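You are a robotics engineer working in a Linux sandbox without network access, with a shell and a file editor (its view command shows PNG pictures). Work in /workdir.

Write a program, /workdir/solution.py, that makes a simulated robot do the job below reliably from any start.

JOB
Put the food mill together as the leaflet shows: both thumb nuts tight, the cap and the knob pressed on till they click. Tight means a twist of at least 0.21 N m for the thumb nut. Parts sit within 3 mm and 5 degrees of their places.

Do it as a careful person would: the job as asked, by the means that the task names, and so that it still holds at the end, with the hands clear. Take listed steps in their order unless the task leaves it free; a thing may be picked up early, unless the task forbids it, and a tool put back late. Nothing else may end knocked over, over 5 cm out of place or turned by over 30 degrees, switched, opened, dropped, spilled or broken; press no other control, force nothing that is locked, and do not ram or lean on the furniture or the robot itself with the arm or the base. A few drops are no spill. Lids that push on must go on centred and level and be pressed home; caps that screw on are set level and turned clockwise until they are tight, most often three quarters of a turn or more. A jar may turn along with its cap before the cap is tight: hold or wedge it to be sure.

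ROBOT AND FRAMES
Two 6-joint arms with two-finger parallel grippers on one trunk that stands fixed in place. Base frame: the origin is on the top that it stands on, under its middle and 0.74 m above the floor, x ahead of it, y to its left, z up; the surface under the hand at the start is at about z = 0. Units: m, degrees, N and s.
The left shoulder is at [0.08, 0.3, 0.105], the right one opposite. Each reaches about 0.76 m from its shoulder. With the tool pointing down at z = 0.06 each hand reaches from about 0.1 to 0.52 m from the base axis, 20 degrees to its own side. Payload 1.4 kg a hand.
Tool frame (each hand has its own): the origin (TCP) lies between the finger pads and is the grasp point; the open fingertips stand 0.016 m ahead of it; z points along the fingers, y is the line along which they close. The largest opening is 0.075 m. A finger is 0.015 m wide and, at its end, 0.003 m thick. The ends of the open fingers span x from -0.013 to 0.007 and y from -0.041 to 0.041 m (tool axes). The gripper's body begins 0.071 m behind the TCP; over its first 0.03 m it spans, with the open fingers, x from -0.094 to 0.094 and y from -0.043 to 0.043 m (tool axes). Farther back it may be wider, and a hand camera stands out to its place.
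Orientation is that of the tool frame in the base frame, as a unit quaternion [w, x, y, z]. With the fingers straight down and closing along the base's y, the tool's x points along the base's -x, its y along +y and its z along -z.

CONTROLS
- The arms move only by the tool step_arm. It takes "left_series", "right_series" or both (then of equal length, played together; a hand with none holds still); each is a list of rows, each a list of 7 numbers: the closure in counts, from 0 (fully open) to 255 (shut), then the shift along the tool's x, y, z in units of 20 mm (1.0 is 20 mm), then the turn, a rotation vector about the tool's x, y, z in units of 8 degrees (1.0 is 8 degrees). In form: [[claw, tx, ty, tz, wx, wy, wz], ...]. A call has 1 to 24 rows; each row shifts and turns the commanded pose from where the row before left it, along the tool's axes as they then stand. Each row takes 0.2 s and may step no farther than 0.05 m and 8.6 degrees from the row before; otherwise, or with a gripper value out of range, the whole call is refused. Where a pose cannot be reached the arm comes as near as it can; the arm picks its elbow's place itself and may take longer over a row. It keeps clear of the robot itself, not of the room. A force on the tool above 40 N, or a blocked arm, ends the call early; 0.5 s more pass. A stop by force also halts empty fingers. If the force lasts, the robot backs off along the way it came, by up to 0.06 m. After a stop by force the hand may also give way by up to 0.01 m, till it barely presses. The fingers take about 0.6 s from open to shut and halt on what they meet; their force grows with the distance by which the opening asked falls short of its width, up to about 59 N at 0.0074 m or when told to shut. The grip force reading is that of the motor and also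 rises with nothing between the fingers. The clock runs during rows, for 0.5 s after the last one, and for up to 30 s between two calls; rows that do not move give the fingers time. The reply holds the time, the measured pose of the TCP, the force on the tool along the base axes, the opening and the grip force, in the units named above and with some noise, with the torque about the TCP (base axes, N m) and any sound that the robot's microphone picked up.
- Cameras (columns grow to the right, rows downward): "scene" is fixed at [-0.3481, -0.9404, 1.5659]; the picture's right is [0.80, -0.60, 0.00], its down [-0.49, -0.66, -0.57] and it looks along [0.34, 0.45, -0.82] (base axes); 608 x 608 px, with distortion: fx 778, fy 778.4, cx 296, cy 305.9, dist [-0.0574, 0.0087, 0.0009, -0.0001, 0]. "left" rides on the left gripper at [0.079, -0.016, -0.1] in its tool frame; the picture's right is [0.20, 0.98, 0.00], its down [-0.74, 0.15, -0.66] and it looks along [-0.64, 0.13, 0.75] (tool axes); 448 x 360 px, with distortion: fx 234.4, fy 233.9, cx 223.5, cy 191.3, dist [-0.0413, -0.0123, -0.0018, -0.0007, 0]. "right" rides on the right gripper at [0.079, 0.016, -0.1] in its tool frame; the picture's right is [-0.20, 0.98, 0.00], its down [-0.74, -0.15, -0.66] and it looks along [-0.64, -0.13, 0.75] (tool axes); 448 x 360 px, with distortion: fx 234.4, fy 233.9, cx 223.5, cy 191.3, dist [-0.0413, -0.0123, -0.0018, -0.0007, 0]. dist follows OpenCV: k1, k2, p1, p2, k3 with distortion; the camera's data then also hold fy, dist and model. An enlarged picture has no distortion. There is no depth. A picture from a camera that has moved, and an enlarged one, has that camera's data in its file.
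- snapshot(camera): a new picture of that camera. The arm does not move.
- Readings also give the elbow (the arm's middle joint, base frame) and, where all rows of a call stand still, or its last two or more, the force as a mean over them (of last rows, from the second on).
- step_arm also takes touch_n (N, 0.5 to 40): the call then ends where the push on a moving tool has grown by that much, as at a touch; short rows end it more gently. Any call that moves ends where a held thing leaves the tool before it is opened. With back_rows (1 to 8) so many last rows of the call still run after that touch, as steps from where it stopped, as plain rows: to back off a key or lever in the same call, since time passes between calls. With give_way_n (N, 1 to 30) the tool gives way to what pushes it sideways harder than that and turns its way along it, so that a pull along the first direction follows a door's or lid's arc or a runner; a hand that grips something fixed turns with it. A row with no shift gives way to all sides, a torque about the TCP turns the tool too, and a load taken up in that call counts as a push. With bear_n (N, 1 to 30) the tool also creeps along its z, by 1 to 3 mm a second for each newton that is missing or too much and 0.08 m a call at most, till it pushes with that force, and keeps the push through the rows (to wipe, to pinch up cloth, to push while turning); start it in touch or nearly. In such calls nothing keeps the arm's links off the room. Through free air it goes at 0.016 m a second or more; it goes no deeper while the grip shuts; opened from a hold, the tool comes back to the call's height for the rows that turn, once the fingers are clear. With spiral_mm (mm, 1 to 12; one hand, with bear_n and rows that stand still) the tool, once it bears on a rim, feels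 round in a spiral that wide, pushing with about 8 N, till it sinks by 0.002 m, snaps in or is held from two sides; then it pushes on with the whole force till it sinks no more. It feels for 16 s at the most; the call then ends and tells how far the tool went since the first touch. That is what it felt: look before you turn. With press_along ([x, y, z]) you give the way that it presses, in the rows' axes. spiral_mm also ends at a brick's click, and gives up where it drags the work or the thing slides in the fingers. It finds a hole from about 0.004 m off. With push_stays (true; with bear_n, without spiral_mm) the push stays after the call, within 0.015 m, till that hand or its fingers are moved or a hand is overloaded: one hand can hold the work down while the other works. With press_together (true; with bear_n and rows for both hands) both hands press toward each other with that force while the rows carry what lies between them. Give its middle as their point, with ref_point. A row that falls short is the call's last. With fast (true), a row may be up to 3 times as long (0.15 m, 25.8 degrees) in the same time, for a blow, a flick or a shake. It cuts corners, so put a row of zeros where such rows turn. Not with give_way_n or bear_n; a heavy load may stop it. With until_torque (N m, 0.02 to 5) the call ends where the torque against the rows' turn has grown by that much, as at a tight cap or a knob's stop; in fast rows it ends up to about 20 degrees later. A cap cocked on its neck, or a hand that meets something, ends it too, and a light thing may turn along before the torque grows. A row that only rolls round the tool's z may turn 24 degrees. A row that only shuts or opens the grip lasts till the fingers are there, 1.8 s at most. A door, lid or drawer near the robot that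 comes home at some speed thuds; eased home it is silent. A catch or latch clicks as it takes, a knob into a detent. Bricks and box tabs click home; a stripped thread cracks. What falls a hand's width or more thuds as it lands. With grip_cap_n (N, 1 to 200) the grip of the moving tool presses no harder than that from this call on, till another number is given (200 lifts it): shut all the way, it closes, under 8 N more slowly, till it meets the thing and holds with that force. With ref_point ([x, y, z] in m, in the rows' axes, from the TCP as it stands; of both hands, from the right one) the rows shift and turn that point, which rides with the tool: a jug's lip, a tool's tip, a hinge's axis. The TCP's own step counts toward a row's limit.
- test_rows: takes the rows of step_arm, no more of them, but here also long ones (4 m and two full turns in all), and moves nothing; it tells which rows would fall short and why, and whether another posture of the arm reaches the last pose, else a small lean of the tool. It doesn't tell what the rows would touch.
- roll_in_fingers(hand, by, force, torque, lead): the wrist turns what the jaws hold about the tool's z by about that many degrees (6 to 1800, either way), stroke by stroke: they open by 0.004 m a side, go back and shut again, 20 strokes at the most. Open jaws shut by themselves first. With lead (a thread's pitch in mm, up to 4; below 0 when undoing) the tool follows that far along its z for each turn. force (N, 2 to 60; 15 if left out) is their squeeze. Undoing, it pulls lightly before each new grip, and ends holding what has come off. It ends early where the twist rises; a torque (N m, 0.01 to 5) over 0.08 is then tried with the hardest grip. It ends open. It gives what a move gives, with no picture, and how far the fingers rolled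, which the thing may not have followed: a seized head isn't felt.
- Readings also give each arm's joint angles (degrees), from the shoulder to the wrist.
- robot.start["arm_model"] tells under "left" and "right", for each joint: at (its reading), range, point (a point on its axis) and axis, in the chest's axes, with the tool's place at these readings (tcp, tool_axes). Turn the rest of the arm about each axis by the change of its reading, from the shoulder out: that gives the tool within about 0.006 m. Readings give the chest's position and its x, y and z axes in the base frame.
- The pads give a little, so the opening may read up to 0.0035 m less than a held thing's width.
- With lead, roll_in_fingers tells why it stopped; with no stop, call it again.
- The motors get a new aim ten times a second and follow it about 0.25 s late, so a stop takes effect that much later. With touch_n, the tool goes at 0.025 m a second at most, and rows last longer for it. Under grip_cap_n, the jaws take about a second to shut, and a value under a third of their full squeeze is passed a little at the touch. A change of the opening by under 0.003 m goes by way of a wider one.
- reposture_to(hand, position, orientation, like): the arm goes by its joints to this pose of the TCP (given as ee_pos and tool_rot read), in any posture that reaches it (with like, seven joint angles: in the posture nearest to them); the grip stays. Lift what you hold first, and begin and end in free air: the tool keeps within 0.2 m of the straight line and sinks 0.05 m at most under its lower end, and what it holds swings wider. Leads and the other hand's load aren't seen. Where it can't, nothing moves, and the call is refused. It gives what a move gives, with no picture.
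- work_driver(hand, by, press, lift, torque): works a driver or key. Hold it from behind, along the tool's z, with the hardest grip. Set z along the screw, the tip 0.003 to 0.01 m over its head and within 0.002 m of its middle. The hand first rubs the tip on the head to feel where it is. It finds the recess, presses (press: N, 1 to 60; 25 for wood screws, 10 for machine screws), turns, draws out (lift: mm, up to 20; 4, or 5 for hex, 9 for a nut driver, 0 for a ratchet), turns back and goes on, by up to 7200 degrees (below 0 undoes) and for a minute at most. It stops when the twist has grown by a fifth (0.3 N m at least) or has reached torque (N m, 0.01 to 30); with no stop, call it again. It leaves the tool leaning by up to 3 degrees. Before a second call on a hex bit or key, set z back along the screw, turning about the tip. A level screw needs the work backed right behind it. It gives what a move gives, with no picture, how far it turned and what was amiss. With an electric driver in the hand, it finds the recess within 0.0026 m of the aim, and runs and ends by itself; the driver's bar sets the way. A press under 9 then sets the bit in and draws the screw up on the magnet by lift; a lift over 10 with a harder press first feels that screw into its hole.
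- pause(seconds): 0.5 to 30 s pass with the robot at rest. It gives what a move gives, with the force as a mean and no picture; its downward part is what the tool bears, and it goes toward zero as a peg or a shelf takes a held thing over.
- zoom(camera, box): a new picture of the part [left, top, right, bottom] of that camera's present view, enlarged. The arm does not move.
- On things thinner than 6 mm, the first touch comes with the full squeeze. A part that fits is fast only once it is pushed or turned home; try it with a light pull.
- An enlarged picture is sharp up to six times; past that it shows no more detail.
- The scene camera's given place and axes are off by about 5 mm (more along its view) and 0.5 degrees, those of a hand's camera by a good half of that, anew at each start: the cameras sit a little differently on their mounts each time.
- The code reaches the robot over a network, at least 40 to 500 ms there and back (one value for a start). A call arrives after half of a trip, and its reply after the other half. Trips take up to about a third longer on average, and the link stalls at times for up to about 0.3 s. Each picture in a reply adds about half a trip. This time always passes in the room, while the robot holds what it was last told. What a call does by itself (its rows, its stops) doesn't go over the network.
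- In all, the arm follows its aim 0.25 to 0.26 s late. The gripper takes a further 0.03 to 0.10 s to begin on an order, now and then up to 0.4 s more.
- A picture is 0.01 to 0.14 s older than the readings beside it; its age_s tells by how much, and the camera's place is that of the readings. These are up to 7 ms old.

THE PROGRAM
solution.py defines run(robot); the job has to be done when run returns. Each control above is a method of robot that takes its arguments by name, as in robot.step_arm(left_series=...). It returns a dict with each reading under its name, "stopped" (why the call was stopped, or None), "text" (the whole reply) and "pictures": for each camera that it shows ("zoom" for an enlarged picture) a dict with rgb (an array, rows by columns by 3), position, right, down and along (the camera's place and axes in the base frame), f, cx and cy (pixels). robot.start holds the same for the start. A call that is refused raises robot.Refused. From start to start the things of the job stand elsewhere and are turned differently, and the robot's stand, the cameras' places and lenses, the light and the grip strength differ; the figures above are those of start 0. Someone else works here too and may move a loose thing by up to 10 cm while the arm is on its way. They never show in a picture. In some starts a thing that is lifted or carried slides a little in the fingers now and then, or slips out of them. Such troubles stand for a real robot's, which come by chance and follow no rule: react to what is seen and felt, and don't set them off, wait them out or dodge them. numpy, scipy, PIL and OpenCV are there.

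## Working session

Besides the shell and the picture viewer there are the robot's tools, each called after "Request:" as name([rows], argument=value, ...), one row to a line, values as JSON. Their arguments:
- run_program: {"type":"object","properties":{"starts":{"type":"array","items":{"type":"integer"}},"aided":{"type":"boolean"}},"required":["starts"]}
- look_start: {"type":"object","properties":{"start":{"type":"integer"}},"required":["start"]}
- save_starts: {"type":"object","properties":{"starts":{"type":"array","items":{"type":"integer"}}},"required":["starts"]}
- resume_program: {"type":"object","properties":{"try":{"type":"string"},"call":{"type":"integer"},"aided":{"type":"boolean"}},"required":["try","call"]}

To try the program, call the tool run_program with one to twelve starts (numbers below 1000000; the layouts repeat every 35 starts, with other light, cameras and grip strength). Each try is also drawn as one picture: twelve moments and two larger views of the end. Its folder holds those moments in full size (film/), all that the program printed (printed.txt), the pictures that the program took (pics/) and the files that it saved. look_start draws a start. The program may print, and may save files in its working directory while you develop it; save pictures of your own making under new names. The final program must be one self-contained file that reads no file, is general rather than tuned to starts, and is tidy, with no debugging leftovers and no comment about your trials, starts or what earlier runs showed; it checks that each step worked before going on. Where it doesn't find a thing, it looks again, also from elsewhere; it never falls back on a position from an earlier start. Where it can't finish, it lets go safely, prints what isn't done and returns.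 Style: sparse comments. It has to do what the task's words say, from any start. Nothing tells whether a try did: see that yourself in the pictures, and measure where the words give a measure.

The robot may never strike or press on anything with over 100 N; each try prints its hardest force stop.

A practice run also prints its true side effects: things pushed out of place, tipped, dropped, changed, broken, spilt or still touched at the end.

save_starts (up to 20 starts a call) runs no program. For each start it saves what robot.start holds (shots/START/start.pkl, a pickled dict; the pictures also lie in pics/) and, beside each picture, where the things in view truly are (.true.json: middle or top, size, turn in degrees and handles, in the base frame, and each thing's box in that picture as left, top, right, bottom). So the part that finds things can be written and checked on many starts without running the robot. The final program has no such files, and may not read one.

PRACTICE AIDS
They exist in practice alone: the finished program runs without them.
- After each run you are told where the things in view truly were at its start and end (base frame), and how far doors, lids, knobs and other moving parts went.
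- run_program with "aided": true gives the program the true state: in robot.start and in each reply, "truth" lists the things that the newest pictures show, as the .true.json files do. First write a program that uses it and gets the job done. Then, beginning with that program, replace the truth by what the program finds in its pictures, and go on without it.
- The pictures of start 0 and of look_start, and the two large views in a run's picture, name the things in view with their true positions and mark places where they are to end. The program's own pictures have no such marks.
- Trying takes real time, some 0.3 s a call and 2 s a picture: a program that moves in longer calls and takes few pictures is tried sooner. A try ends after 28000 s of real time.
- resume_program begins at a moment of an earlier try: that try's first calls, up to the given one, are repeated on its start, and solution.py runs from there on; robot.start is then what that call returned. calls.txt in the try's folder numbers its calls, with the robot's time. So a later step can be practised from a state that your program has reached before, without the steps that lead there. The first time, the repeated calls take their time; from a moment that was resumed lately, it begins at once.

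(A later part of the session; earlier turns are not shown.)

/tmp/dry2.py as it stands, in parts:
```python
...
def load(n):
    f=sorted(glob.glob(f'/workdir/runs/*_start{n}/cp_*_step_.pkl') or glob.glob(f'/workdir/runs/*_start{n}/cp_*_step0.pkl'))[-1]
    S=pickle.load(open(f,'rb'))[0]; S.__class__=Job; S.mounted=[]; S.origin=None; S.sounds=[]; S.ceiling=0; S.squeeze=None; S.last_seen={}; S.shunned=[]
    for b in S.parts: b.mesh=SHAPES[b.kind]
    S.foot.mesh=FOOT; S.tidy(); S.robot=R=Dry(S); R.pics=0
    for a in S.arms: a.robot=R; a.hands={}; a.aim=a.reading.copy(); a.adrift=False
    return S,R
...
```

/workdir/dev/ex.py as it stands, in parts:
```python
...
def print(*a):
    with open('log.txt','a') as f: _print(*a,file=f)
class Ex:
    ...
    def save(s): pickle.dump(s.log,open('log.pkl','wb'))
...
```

View /tmp/a.png

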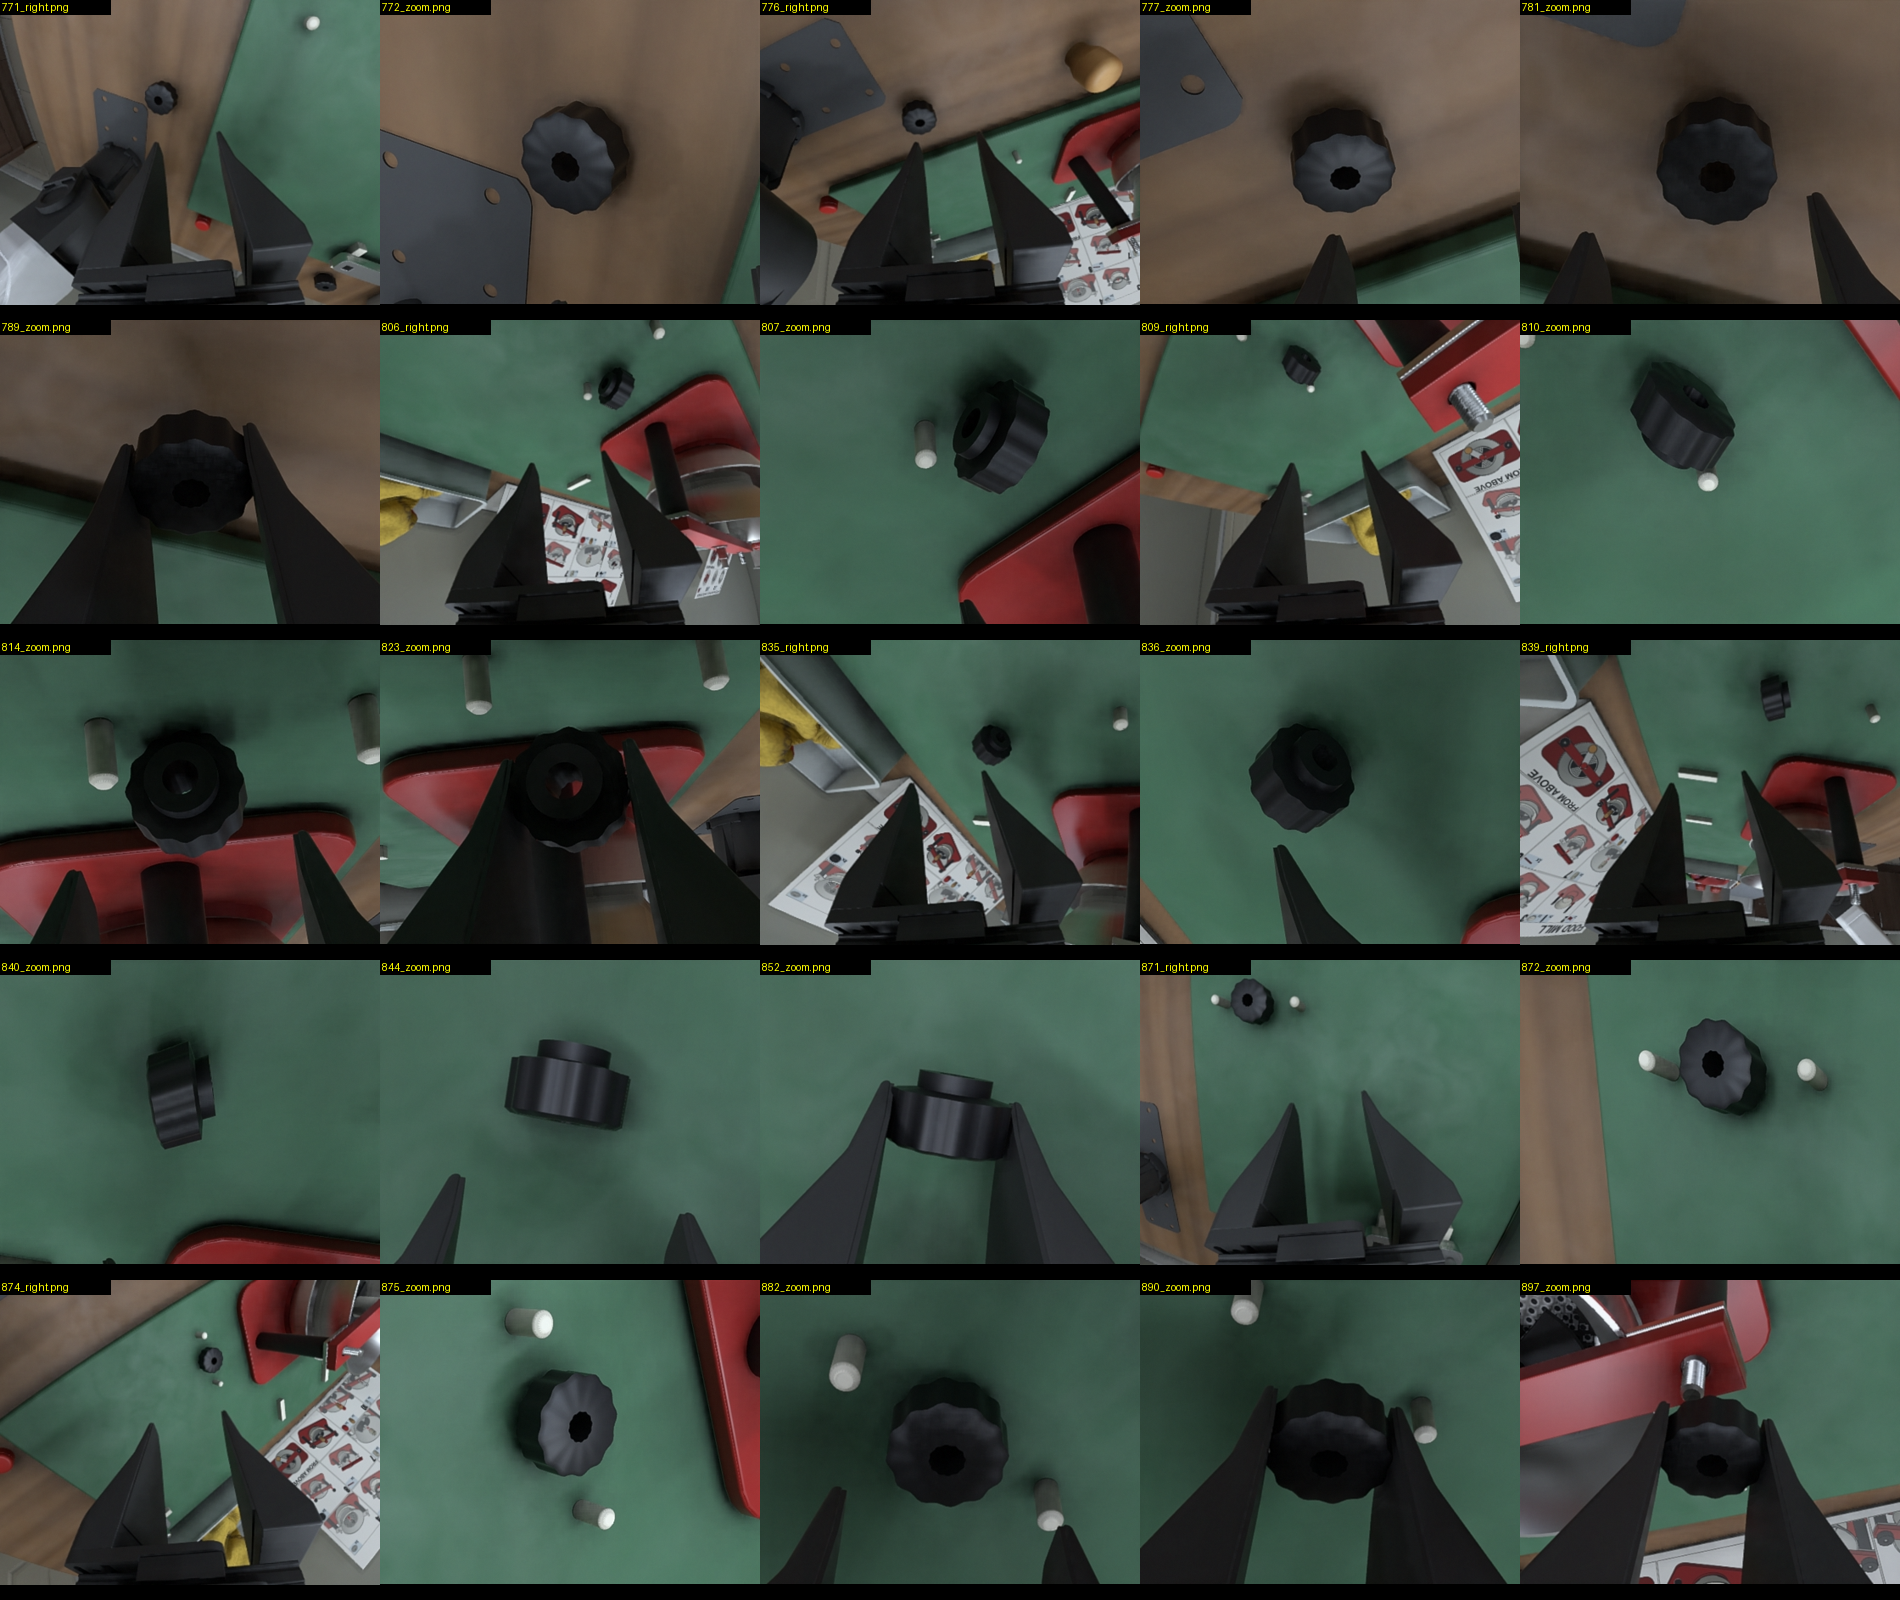

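```bash
cd /workdir; python - <<'EOF'
from PIL import Image, ImageDraw
import json
d='runs/028_start340/pics/'
ns=['789_zoom','795_zoom','828_zoom','857_zoom']
im=Image.new('RGB',(400*4,340))
for k,n in enumerate(ns):
    p=Image.open(d+n+'.png').convert('RGB');p.thumbnail((400,340));ImageDraw.Draw(p).text((2,1),n,fill='yellow');im.paste(p,(400*k,0))
    print(n,json.load(open(d+n+'.json'))['position'])
im.save('/tmp/a.png')
EOF
sed -n '756,778p' runs/028_start340/calls.txt | tr '\n' ';'; sed -n '2391,2448p' solution.py
```

```text
789_zoom [0.0382, -0.2109, 0.1545]
795_zoom [0.1871, -0.1007, 0.1663]
828_zoom [0.2312, -0.1463, 0.098]
857_zoom [0.1111, -0.0724, 0.0682]
756 1265.3 s zoom;757 1268.2 s step_arm;758 1269.3 s step_arm;759 1271.3 s step_arm;760 1272.4 s step_arm;761 1273.6 s step_arm;762 1274.8 s step_arm;763 1276.7 s step_arm;764 1278.8 s step_arm;765 1279.0 s zoom;766 1280.0 s reposture_to;767 1284.6 s step_arm;768 1286.5 s step_arm;769 1286.7 s zoom;770 1289.1 s step_arm;771 1290.2 s step_arm;772 1291.5 s step_arm;773 1292.8 s step_arm;774 1295.1 s step_arm;775 1298.2 s step_arm;776 1298.4 s snapshot;777 1298.7 s zoom;778 1299.7 s reposture_to;    def drop_load(self, arm, seat):
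        """Notes where a part that left the fingers is likely to be, and draws the hand away."""
        part = self.held(arm)
        del self.loads[arm]
        self.last_seen[part.kind] = part.middle
        arm.grip(part.grip.opening)
        self.lift(arm, max(self.clearance(part), 0.03))
        beside, heights = self.offset(seat, part) if seat else (1, None)
        ground = self.floor.ravel()[cells(part.middle)]
        carry([part], rise(-heights.mean() if beside < 0.012 else ground - move(part.T, part.mesh.points)[:, 2].min()))
        self.parts.append(part)

    def recover(self, seat, twist, keep):
        """Draws the hands away from the mill. A part that is still held is kept or laid aside."""
        for arm in list(self.loads):
            try:
                if not self.loads[arm].grip.holds(arm.width):
                    raise Slip
                if twist is not None:
                    beside, heights = self.offset(seat, self.held(arm))
                    if beside < 0.04 and heights.min() < seat.clear - 3 * MM:
                        self.lift(arm, seat.clear - heights.min())
                self.park(self.other(arm))
                if keep:
                    self.park(arm)
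                else:
                    self.lay_aside(arm)
            except Slip:
                self.drop_load(arm, seat)

    def mount(self, seat):
        """Fetches a part and sets it on its seat. Gives it, or None if the step before has come undone."""
        twist, troubles, upset, fresh, reason = None, 0, False, True, 'it cannot be grasped'
        step, self.shunned = len(self.mounted), []
        for _ in range(16):
            try:
                if len(self.mounted) < step:
                    return self.recover(seat, twist, False)
                if upset:
                    self.recover(seat, twist, fresh and twist is not None)
                upset, fresh = False, not self.loads
                if fresh:
                    twist = None
                    part = self.locate(seat.kind, lambda b: norm(b.middle - seat.frame()[:3, 3]) - self.on_stack(b),
                                       0.45 if troubles < 4 else 0.58)
                    if part is None:
                        reason = 'it is not to be found'
                        break
                    plan = self.fetch(part, seat, troubles / 2)
                    if plan is None:
                        continue
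                    twist = plan.goal
                return self.insert(plan.arm, seat, twist)
            except SETBACKS as trouble:
                upset, troubles, reason = True, troubles + 1, trouble
        self.recover(seat, twist, False)
        raise Trouble(f'the {seat.kind} could not be put on ({reason})')
```

View /tmp/a.png

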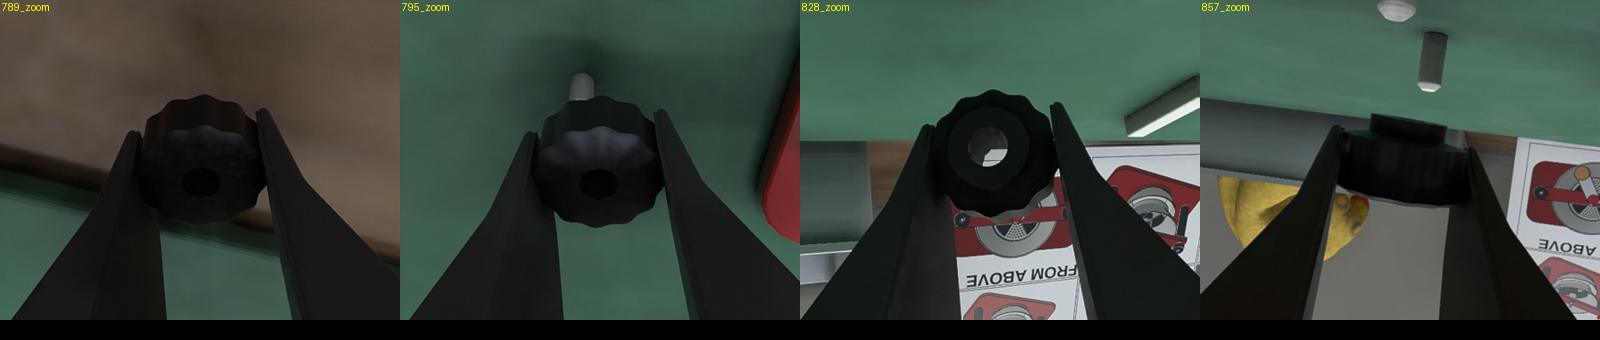

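```bash
cd /workdir; cat > /tmp/picks.py <<'EOF'
import sys,glob,os
from PIL import Image, ImageDraw
def tiles(s):
    fs={int(os.path.basename(f).split('_')[0]):f for f in glob.glob(f'runs/028_start{s}/pics/*.png')}
    return [(n,fs[n]) for n in sorted(fs) if 'zoom' in fs[n] and n-1 in fs and ('left' in fs[n-1] or 'right' in fs[n-1])]
W,H,C=120,100,16
for k,group in enumerate([(319,336,337,338),(339,341,342,343),(346,347,349)]):
    T=[tiles(s) for s in group]
    R=sum((len(t)+C)//C for t in T)
    im=Image.new('RGB',(W*C,H*R));r=0
    for s,t in zip(group,T):
        ImageDraw.Draw(im).text((40,r*H+45),f'START {s}',fill='white')
        for i,(n,f) in enumerate(t,1):
            p=Image.open(f).convert('RGB');p.thumbnail((W,H));d=ImageDraw.Draw(p);d.rectangle([0,0,28,11],fill='black');d.text((2,0),str(n),fill='yellow')
            im.paste(p,((i%C)*W,(r+i//C)*H))
        r+=(len(t)+C)//C
    im.save(f'/tmp/p{k}.png');print(im.size)
EOF
python /tmp/picks.py
```

```text
(1920, 1200)
(1920, 1300)
(1920, 800)
```

View /tmp/p0.png

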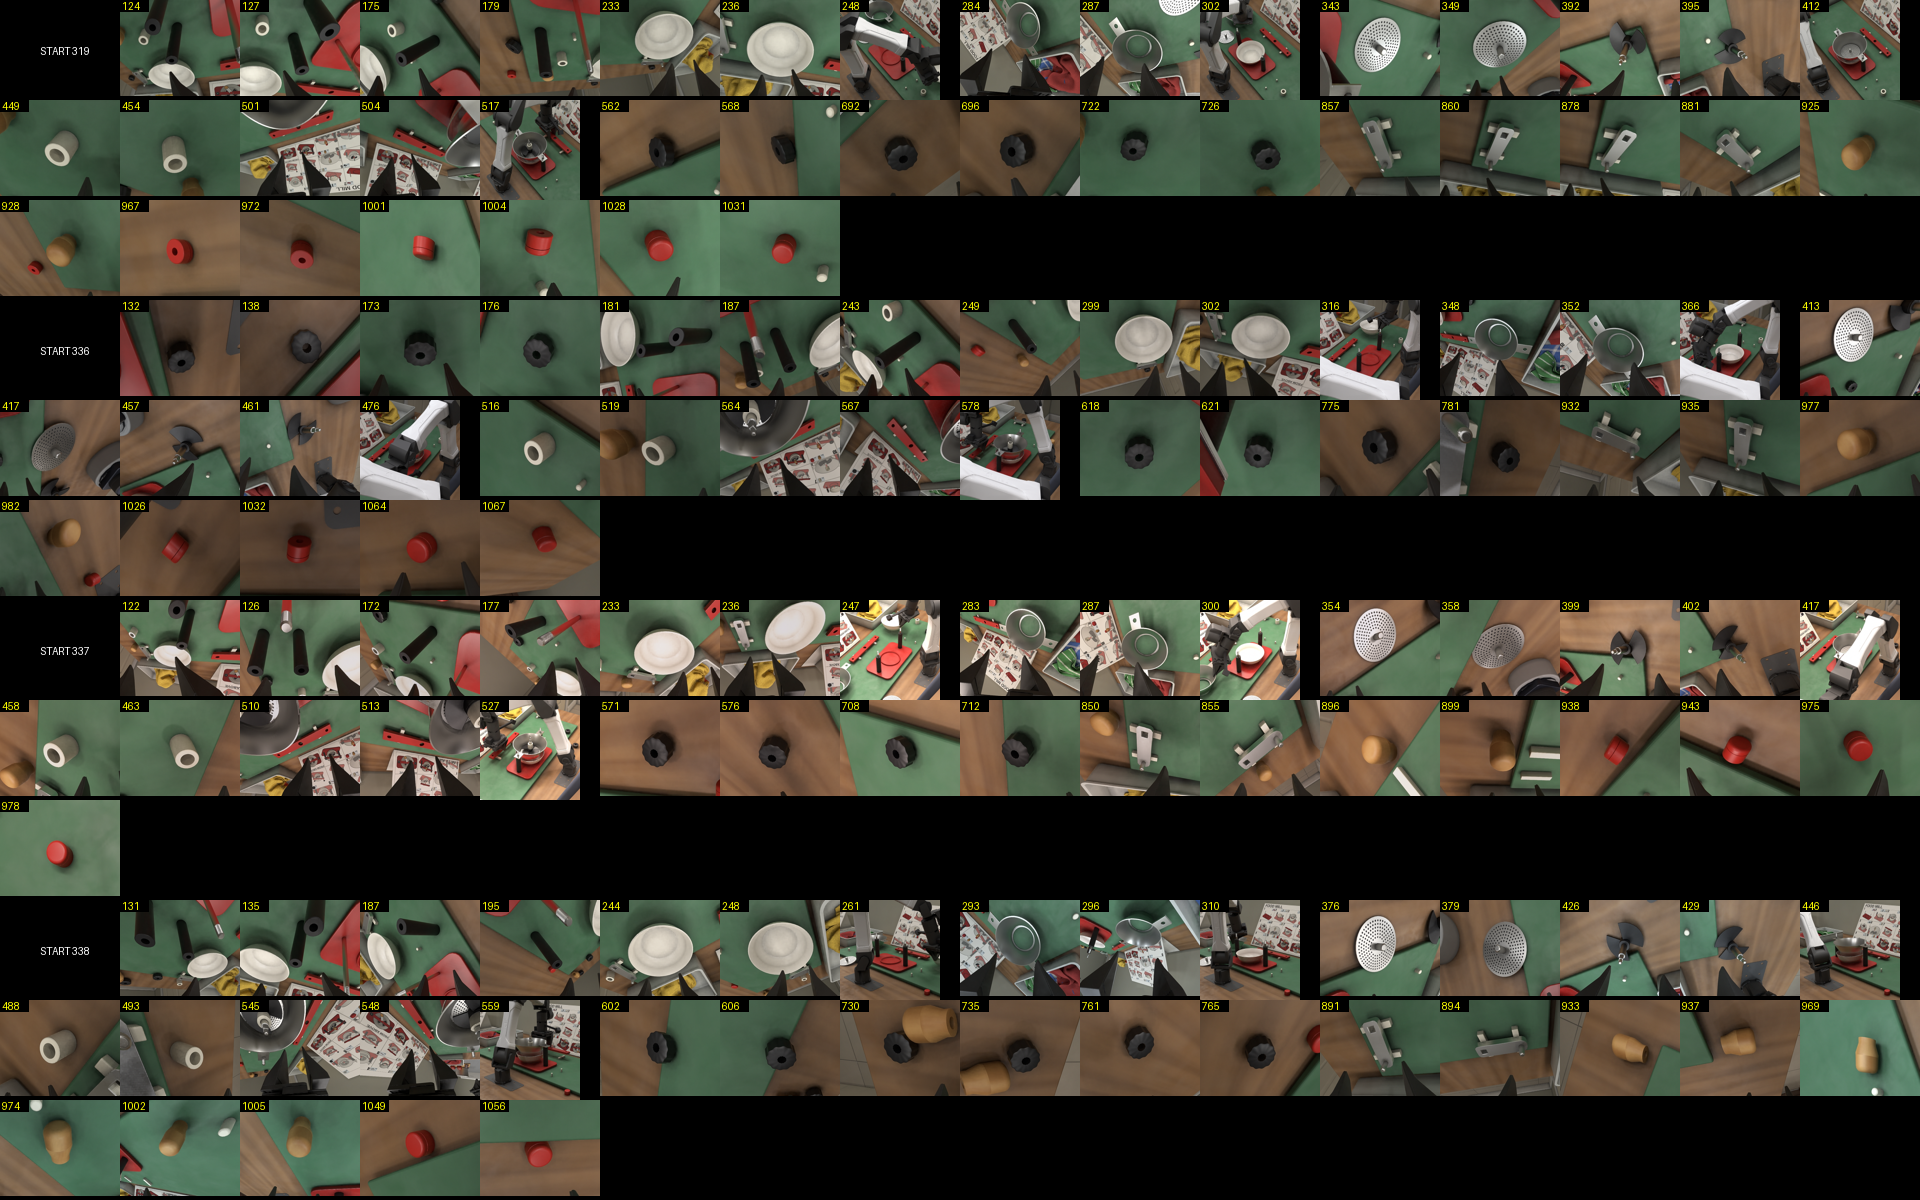

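View /tmp/p1.png

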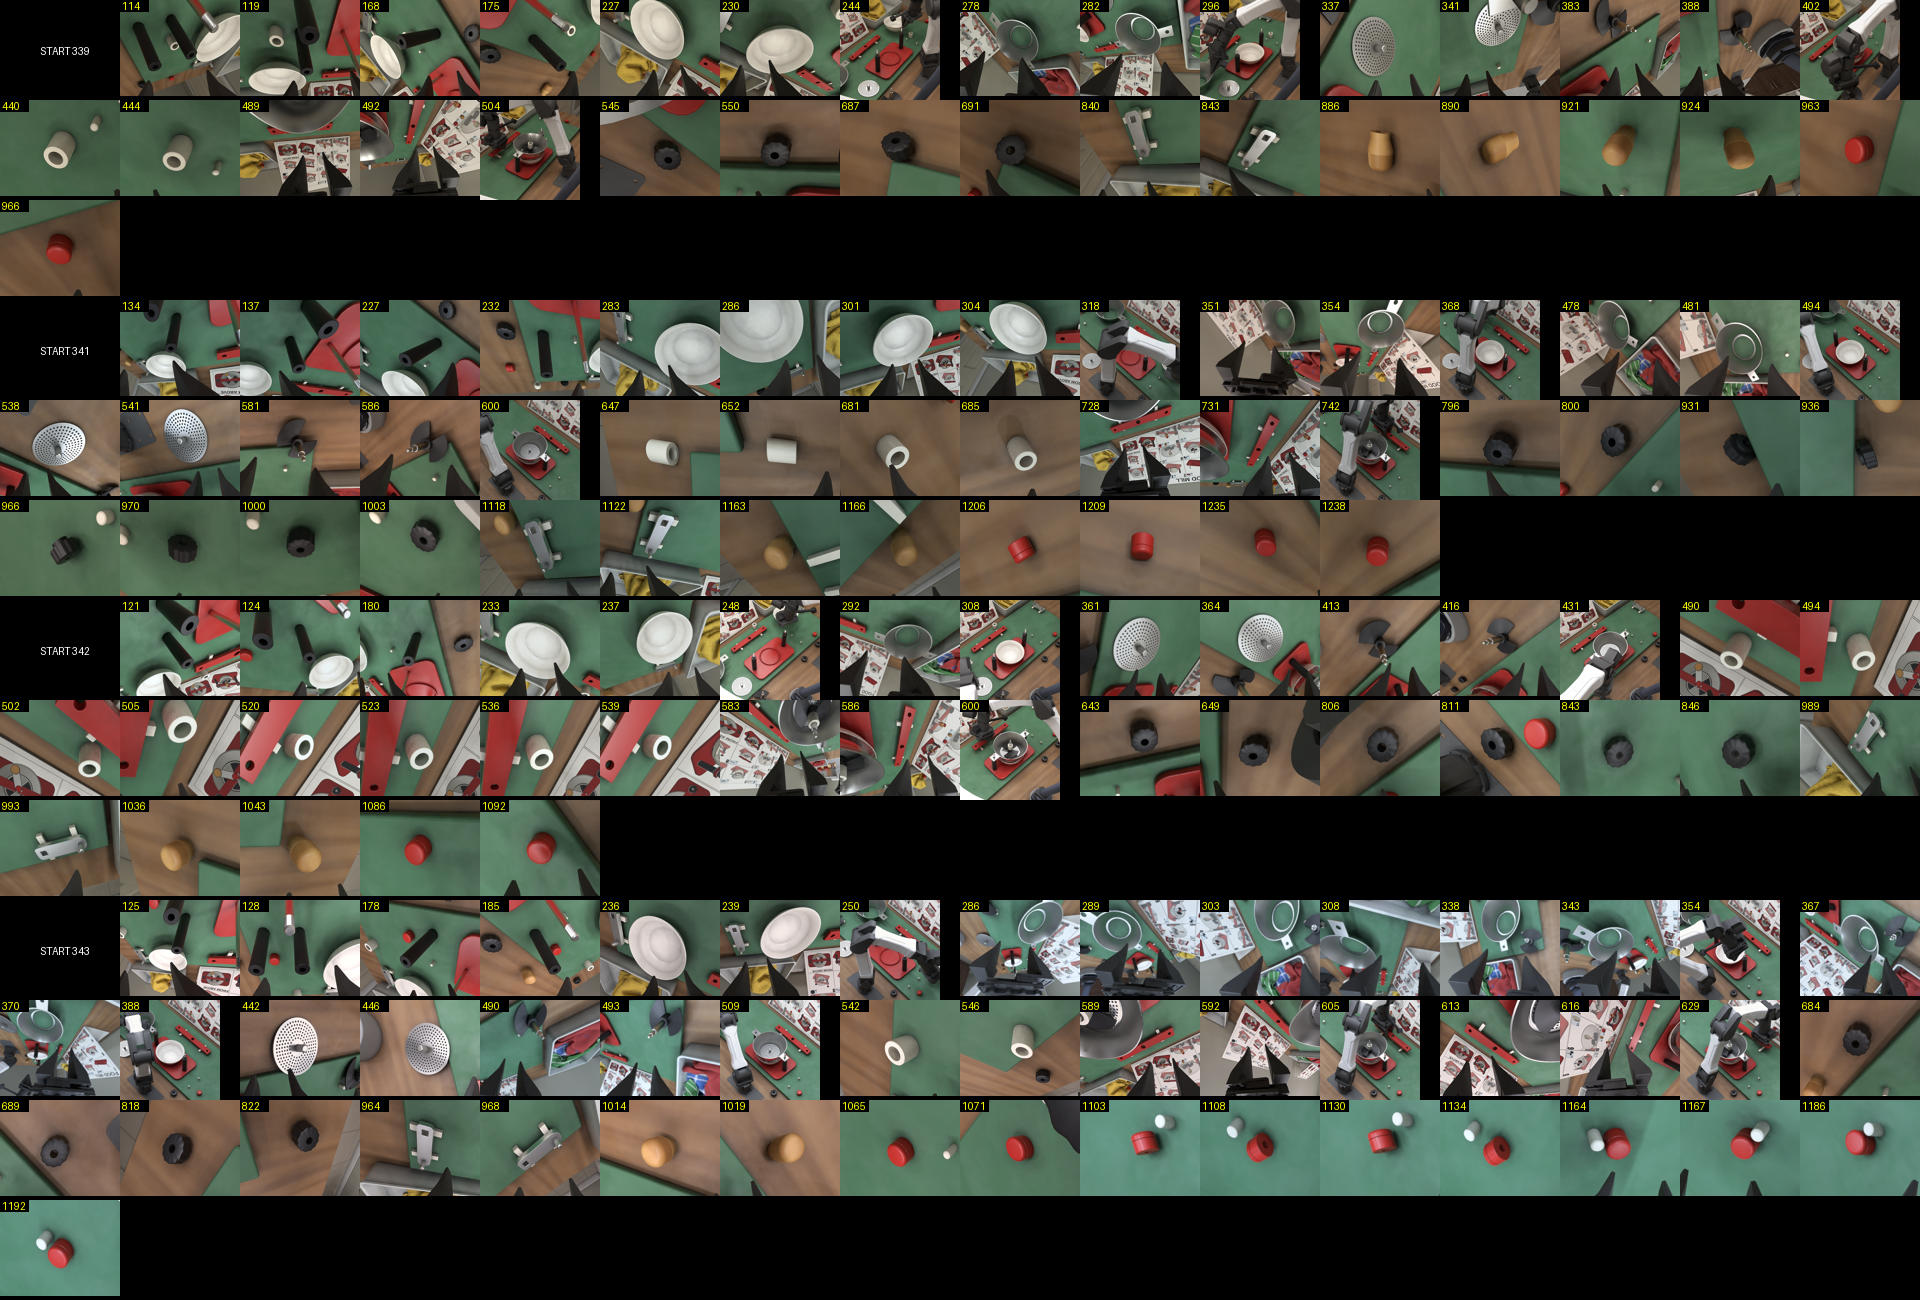

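View /tmp/p2.png

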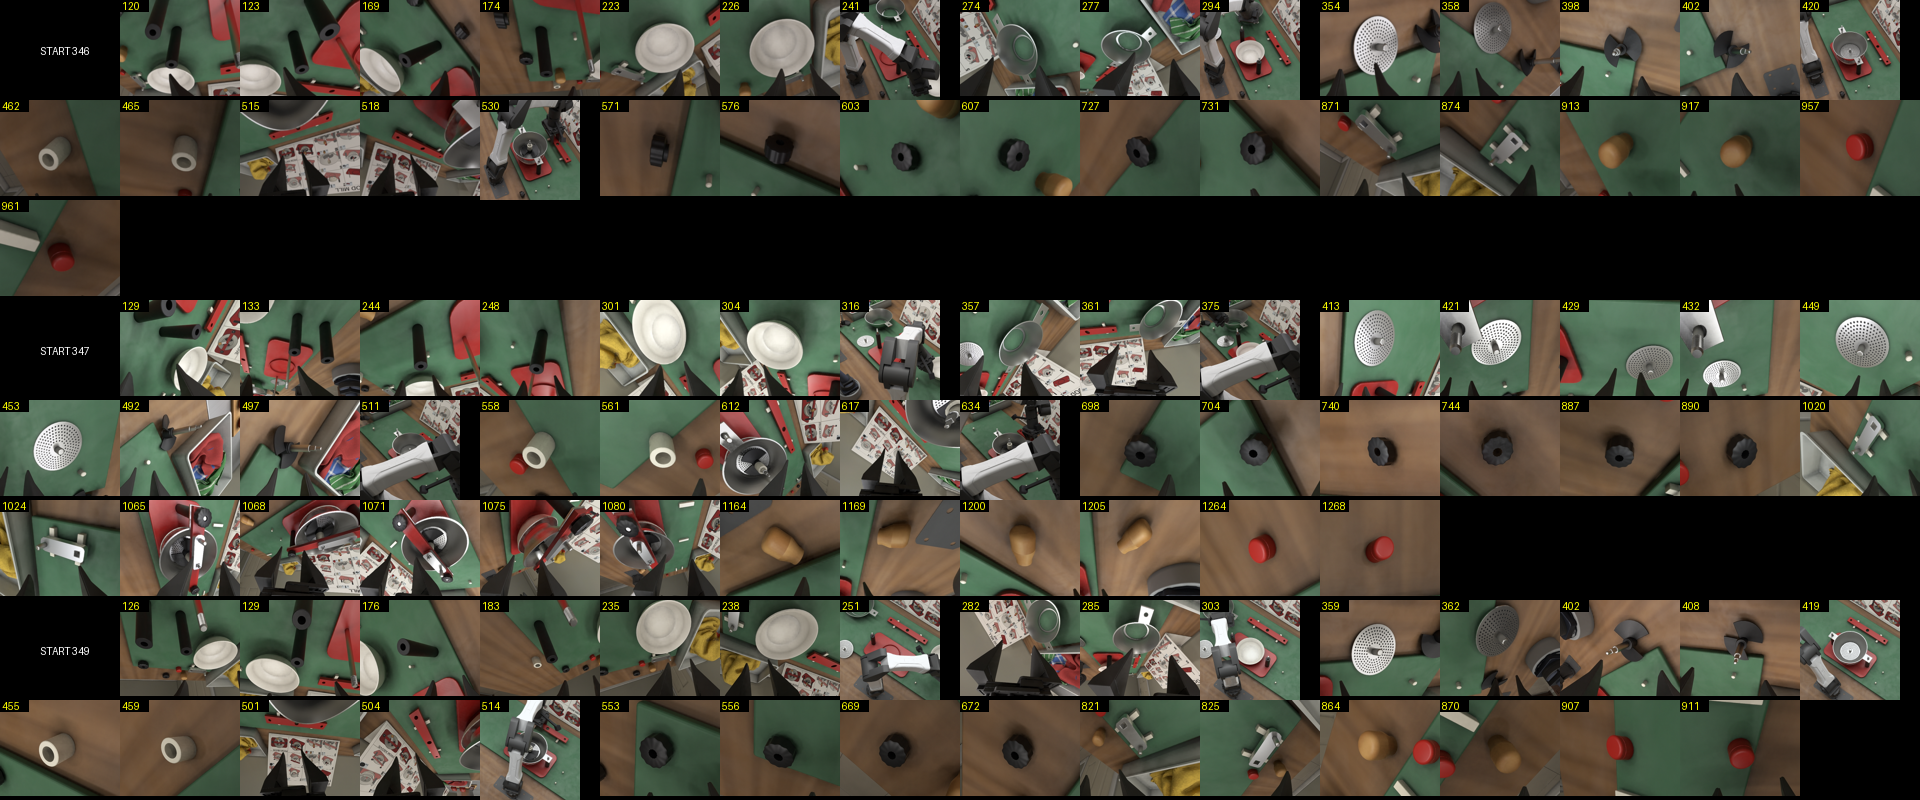

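```bash
cd /workdir; cat > /tmp/rows.py <<'EOF'
import sys,glob,os,numpy as np
from PIL import Image, ImageDraw
W,H,C=240,195,8
def make(rows,out):
    im=Image.new('RGB',(W*C,H*len(rows)))
    for r,(s,lo,hi) in enumerate(rows):
        fs=sorted((int(os.path.basename(f).split('_')[0]),f) for f in glob.glob(f'runs/028_start{s}/pics/*.png'))
        fs=[x for x in fs if lo<=x[0]<=hi]
        if len(fs)>C: fs=[fs[int(round(i))] for i in np.linspace(0,len(fs)-1,C)]
        for i,(n,f) in enumerate(fs):
            p=Image.open(f).convert('RGB');p.thumbnail((W,H));d=ImageDraw.Draw(p);d.rectangle([0,0,60,11],fill='black');d.text((2,0),f'{s}:{n}',fill='yellow')
            im.paste(p,(i*W,r*H))
    im.save(out)
make([(319,860,881),(319,696,722),(338,735,761),(347,704,740),(342,811,843),(343,343,367),(343,592,613)],'/tmp/a.png')
make([(341,366,420),(341,420,478),(343,1071,1108),(343,1108,1160),(343,1160,1205)],'/tmp/b.png')
EOF
python /tmp/rows.py
```

```text
(no output)
```

View /tmp/a.png

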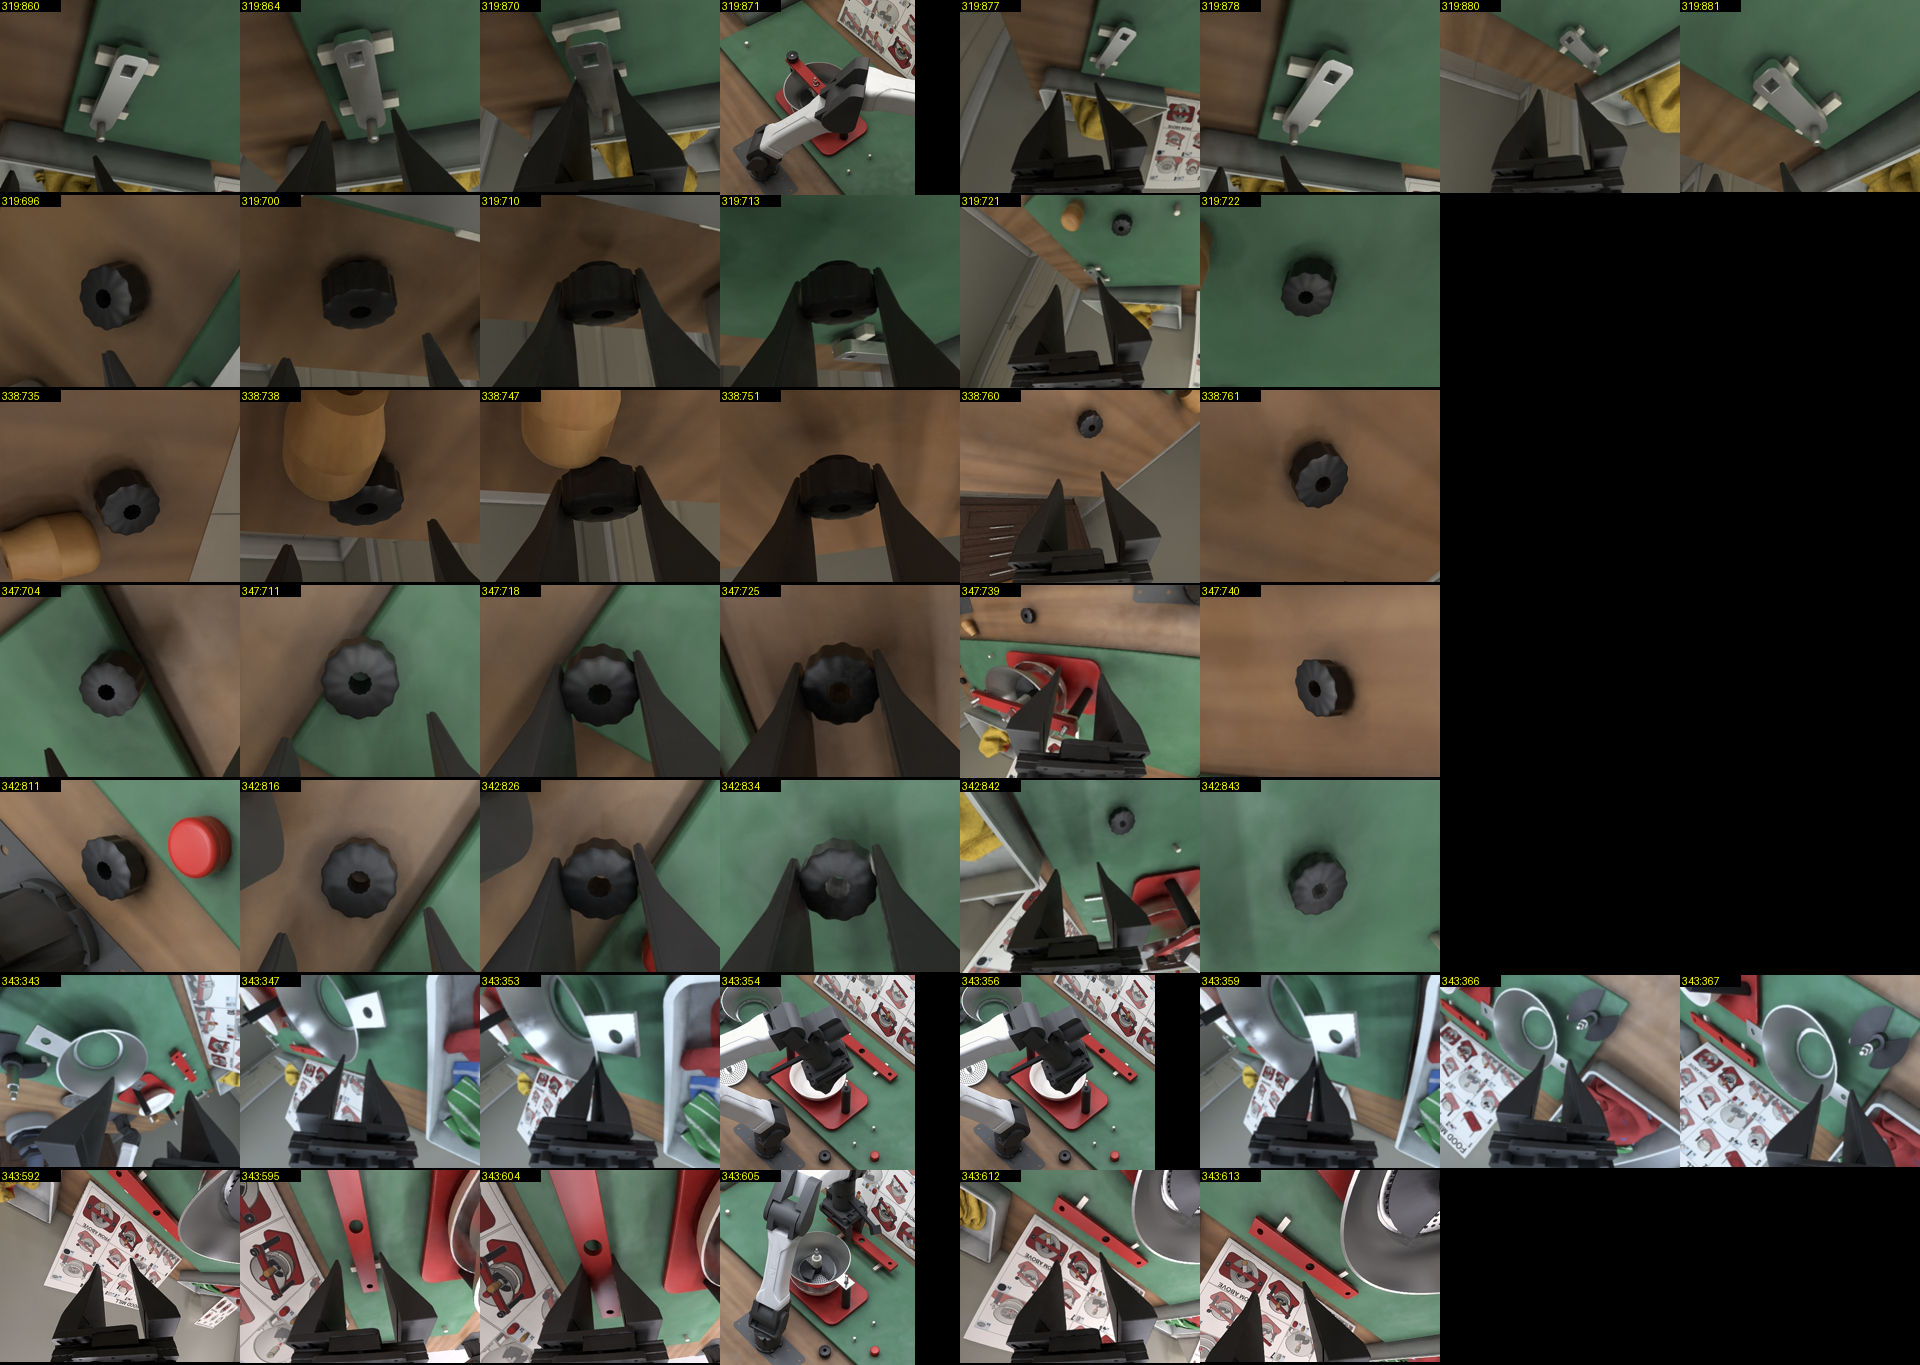

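View /tmp/b.png

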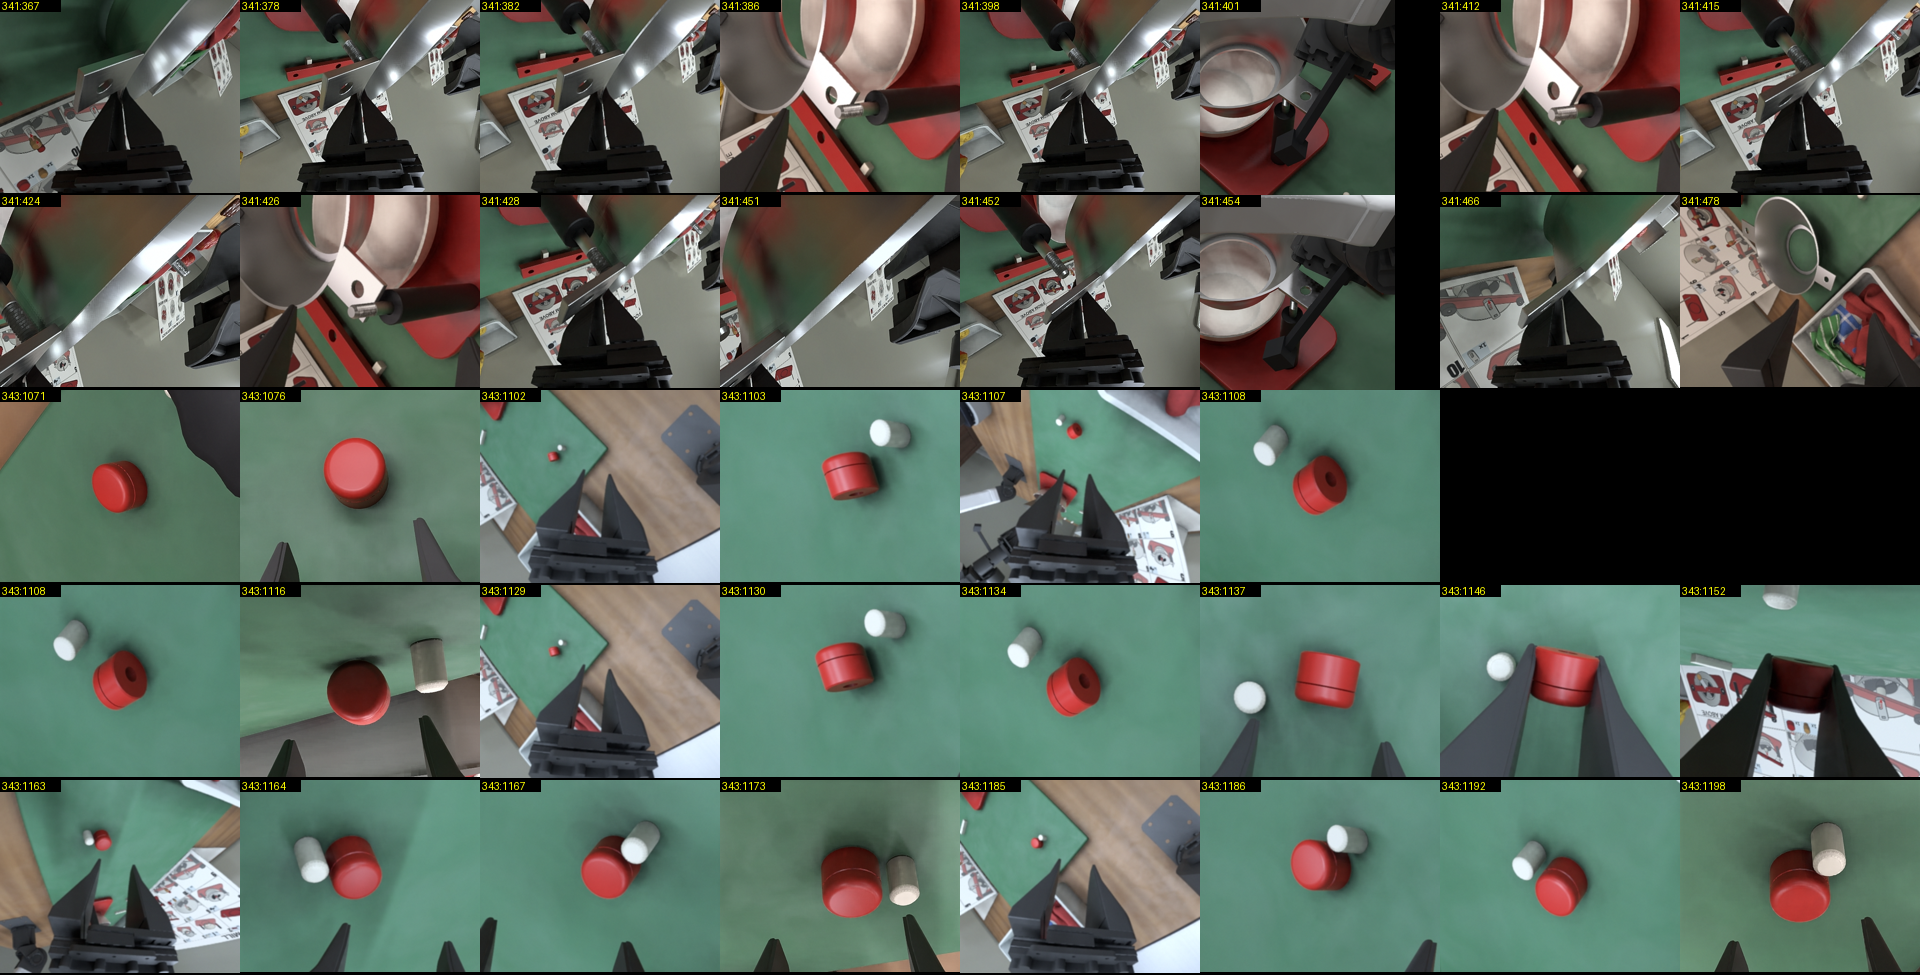

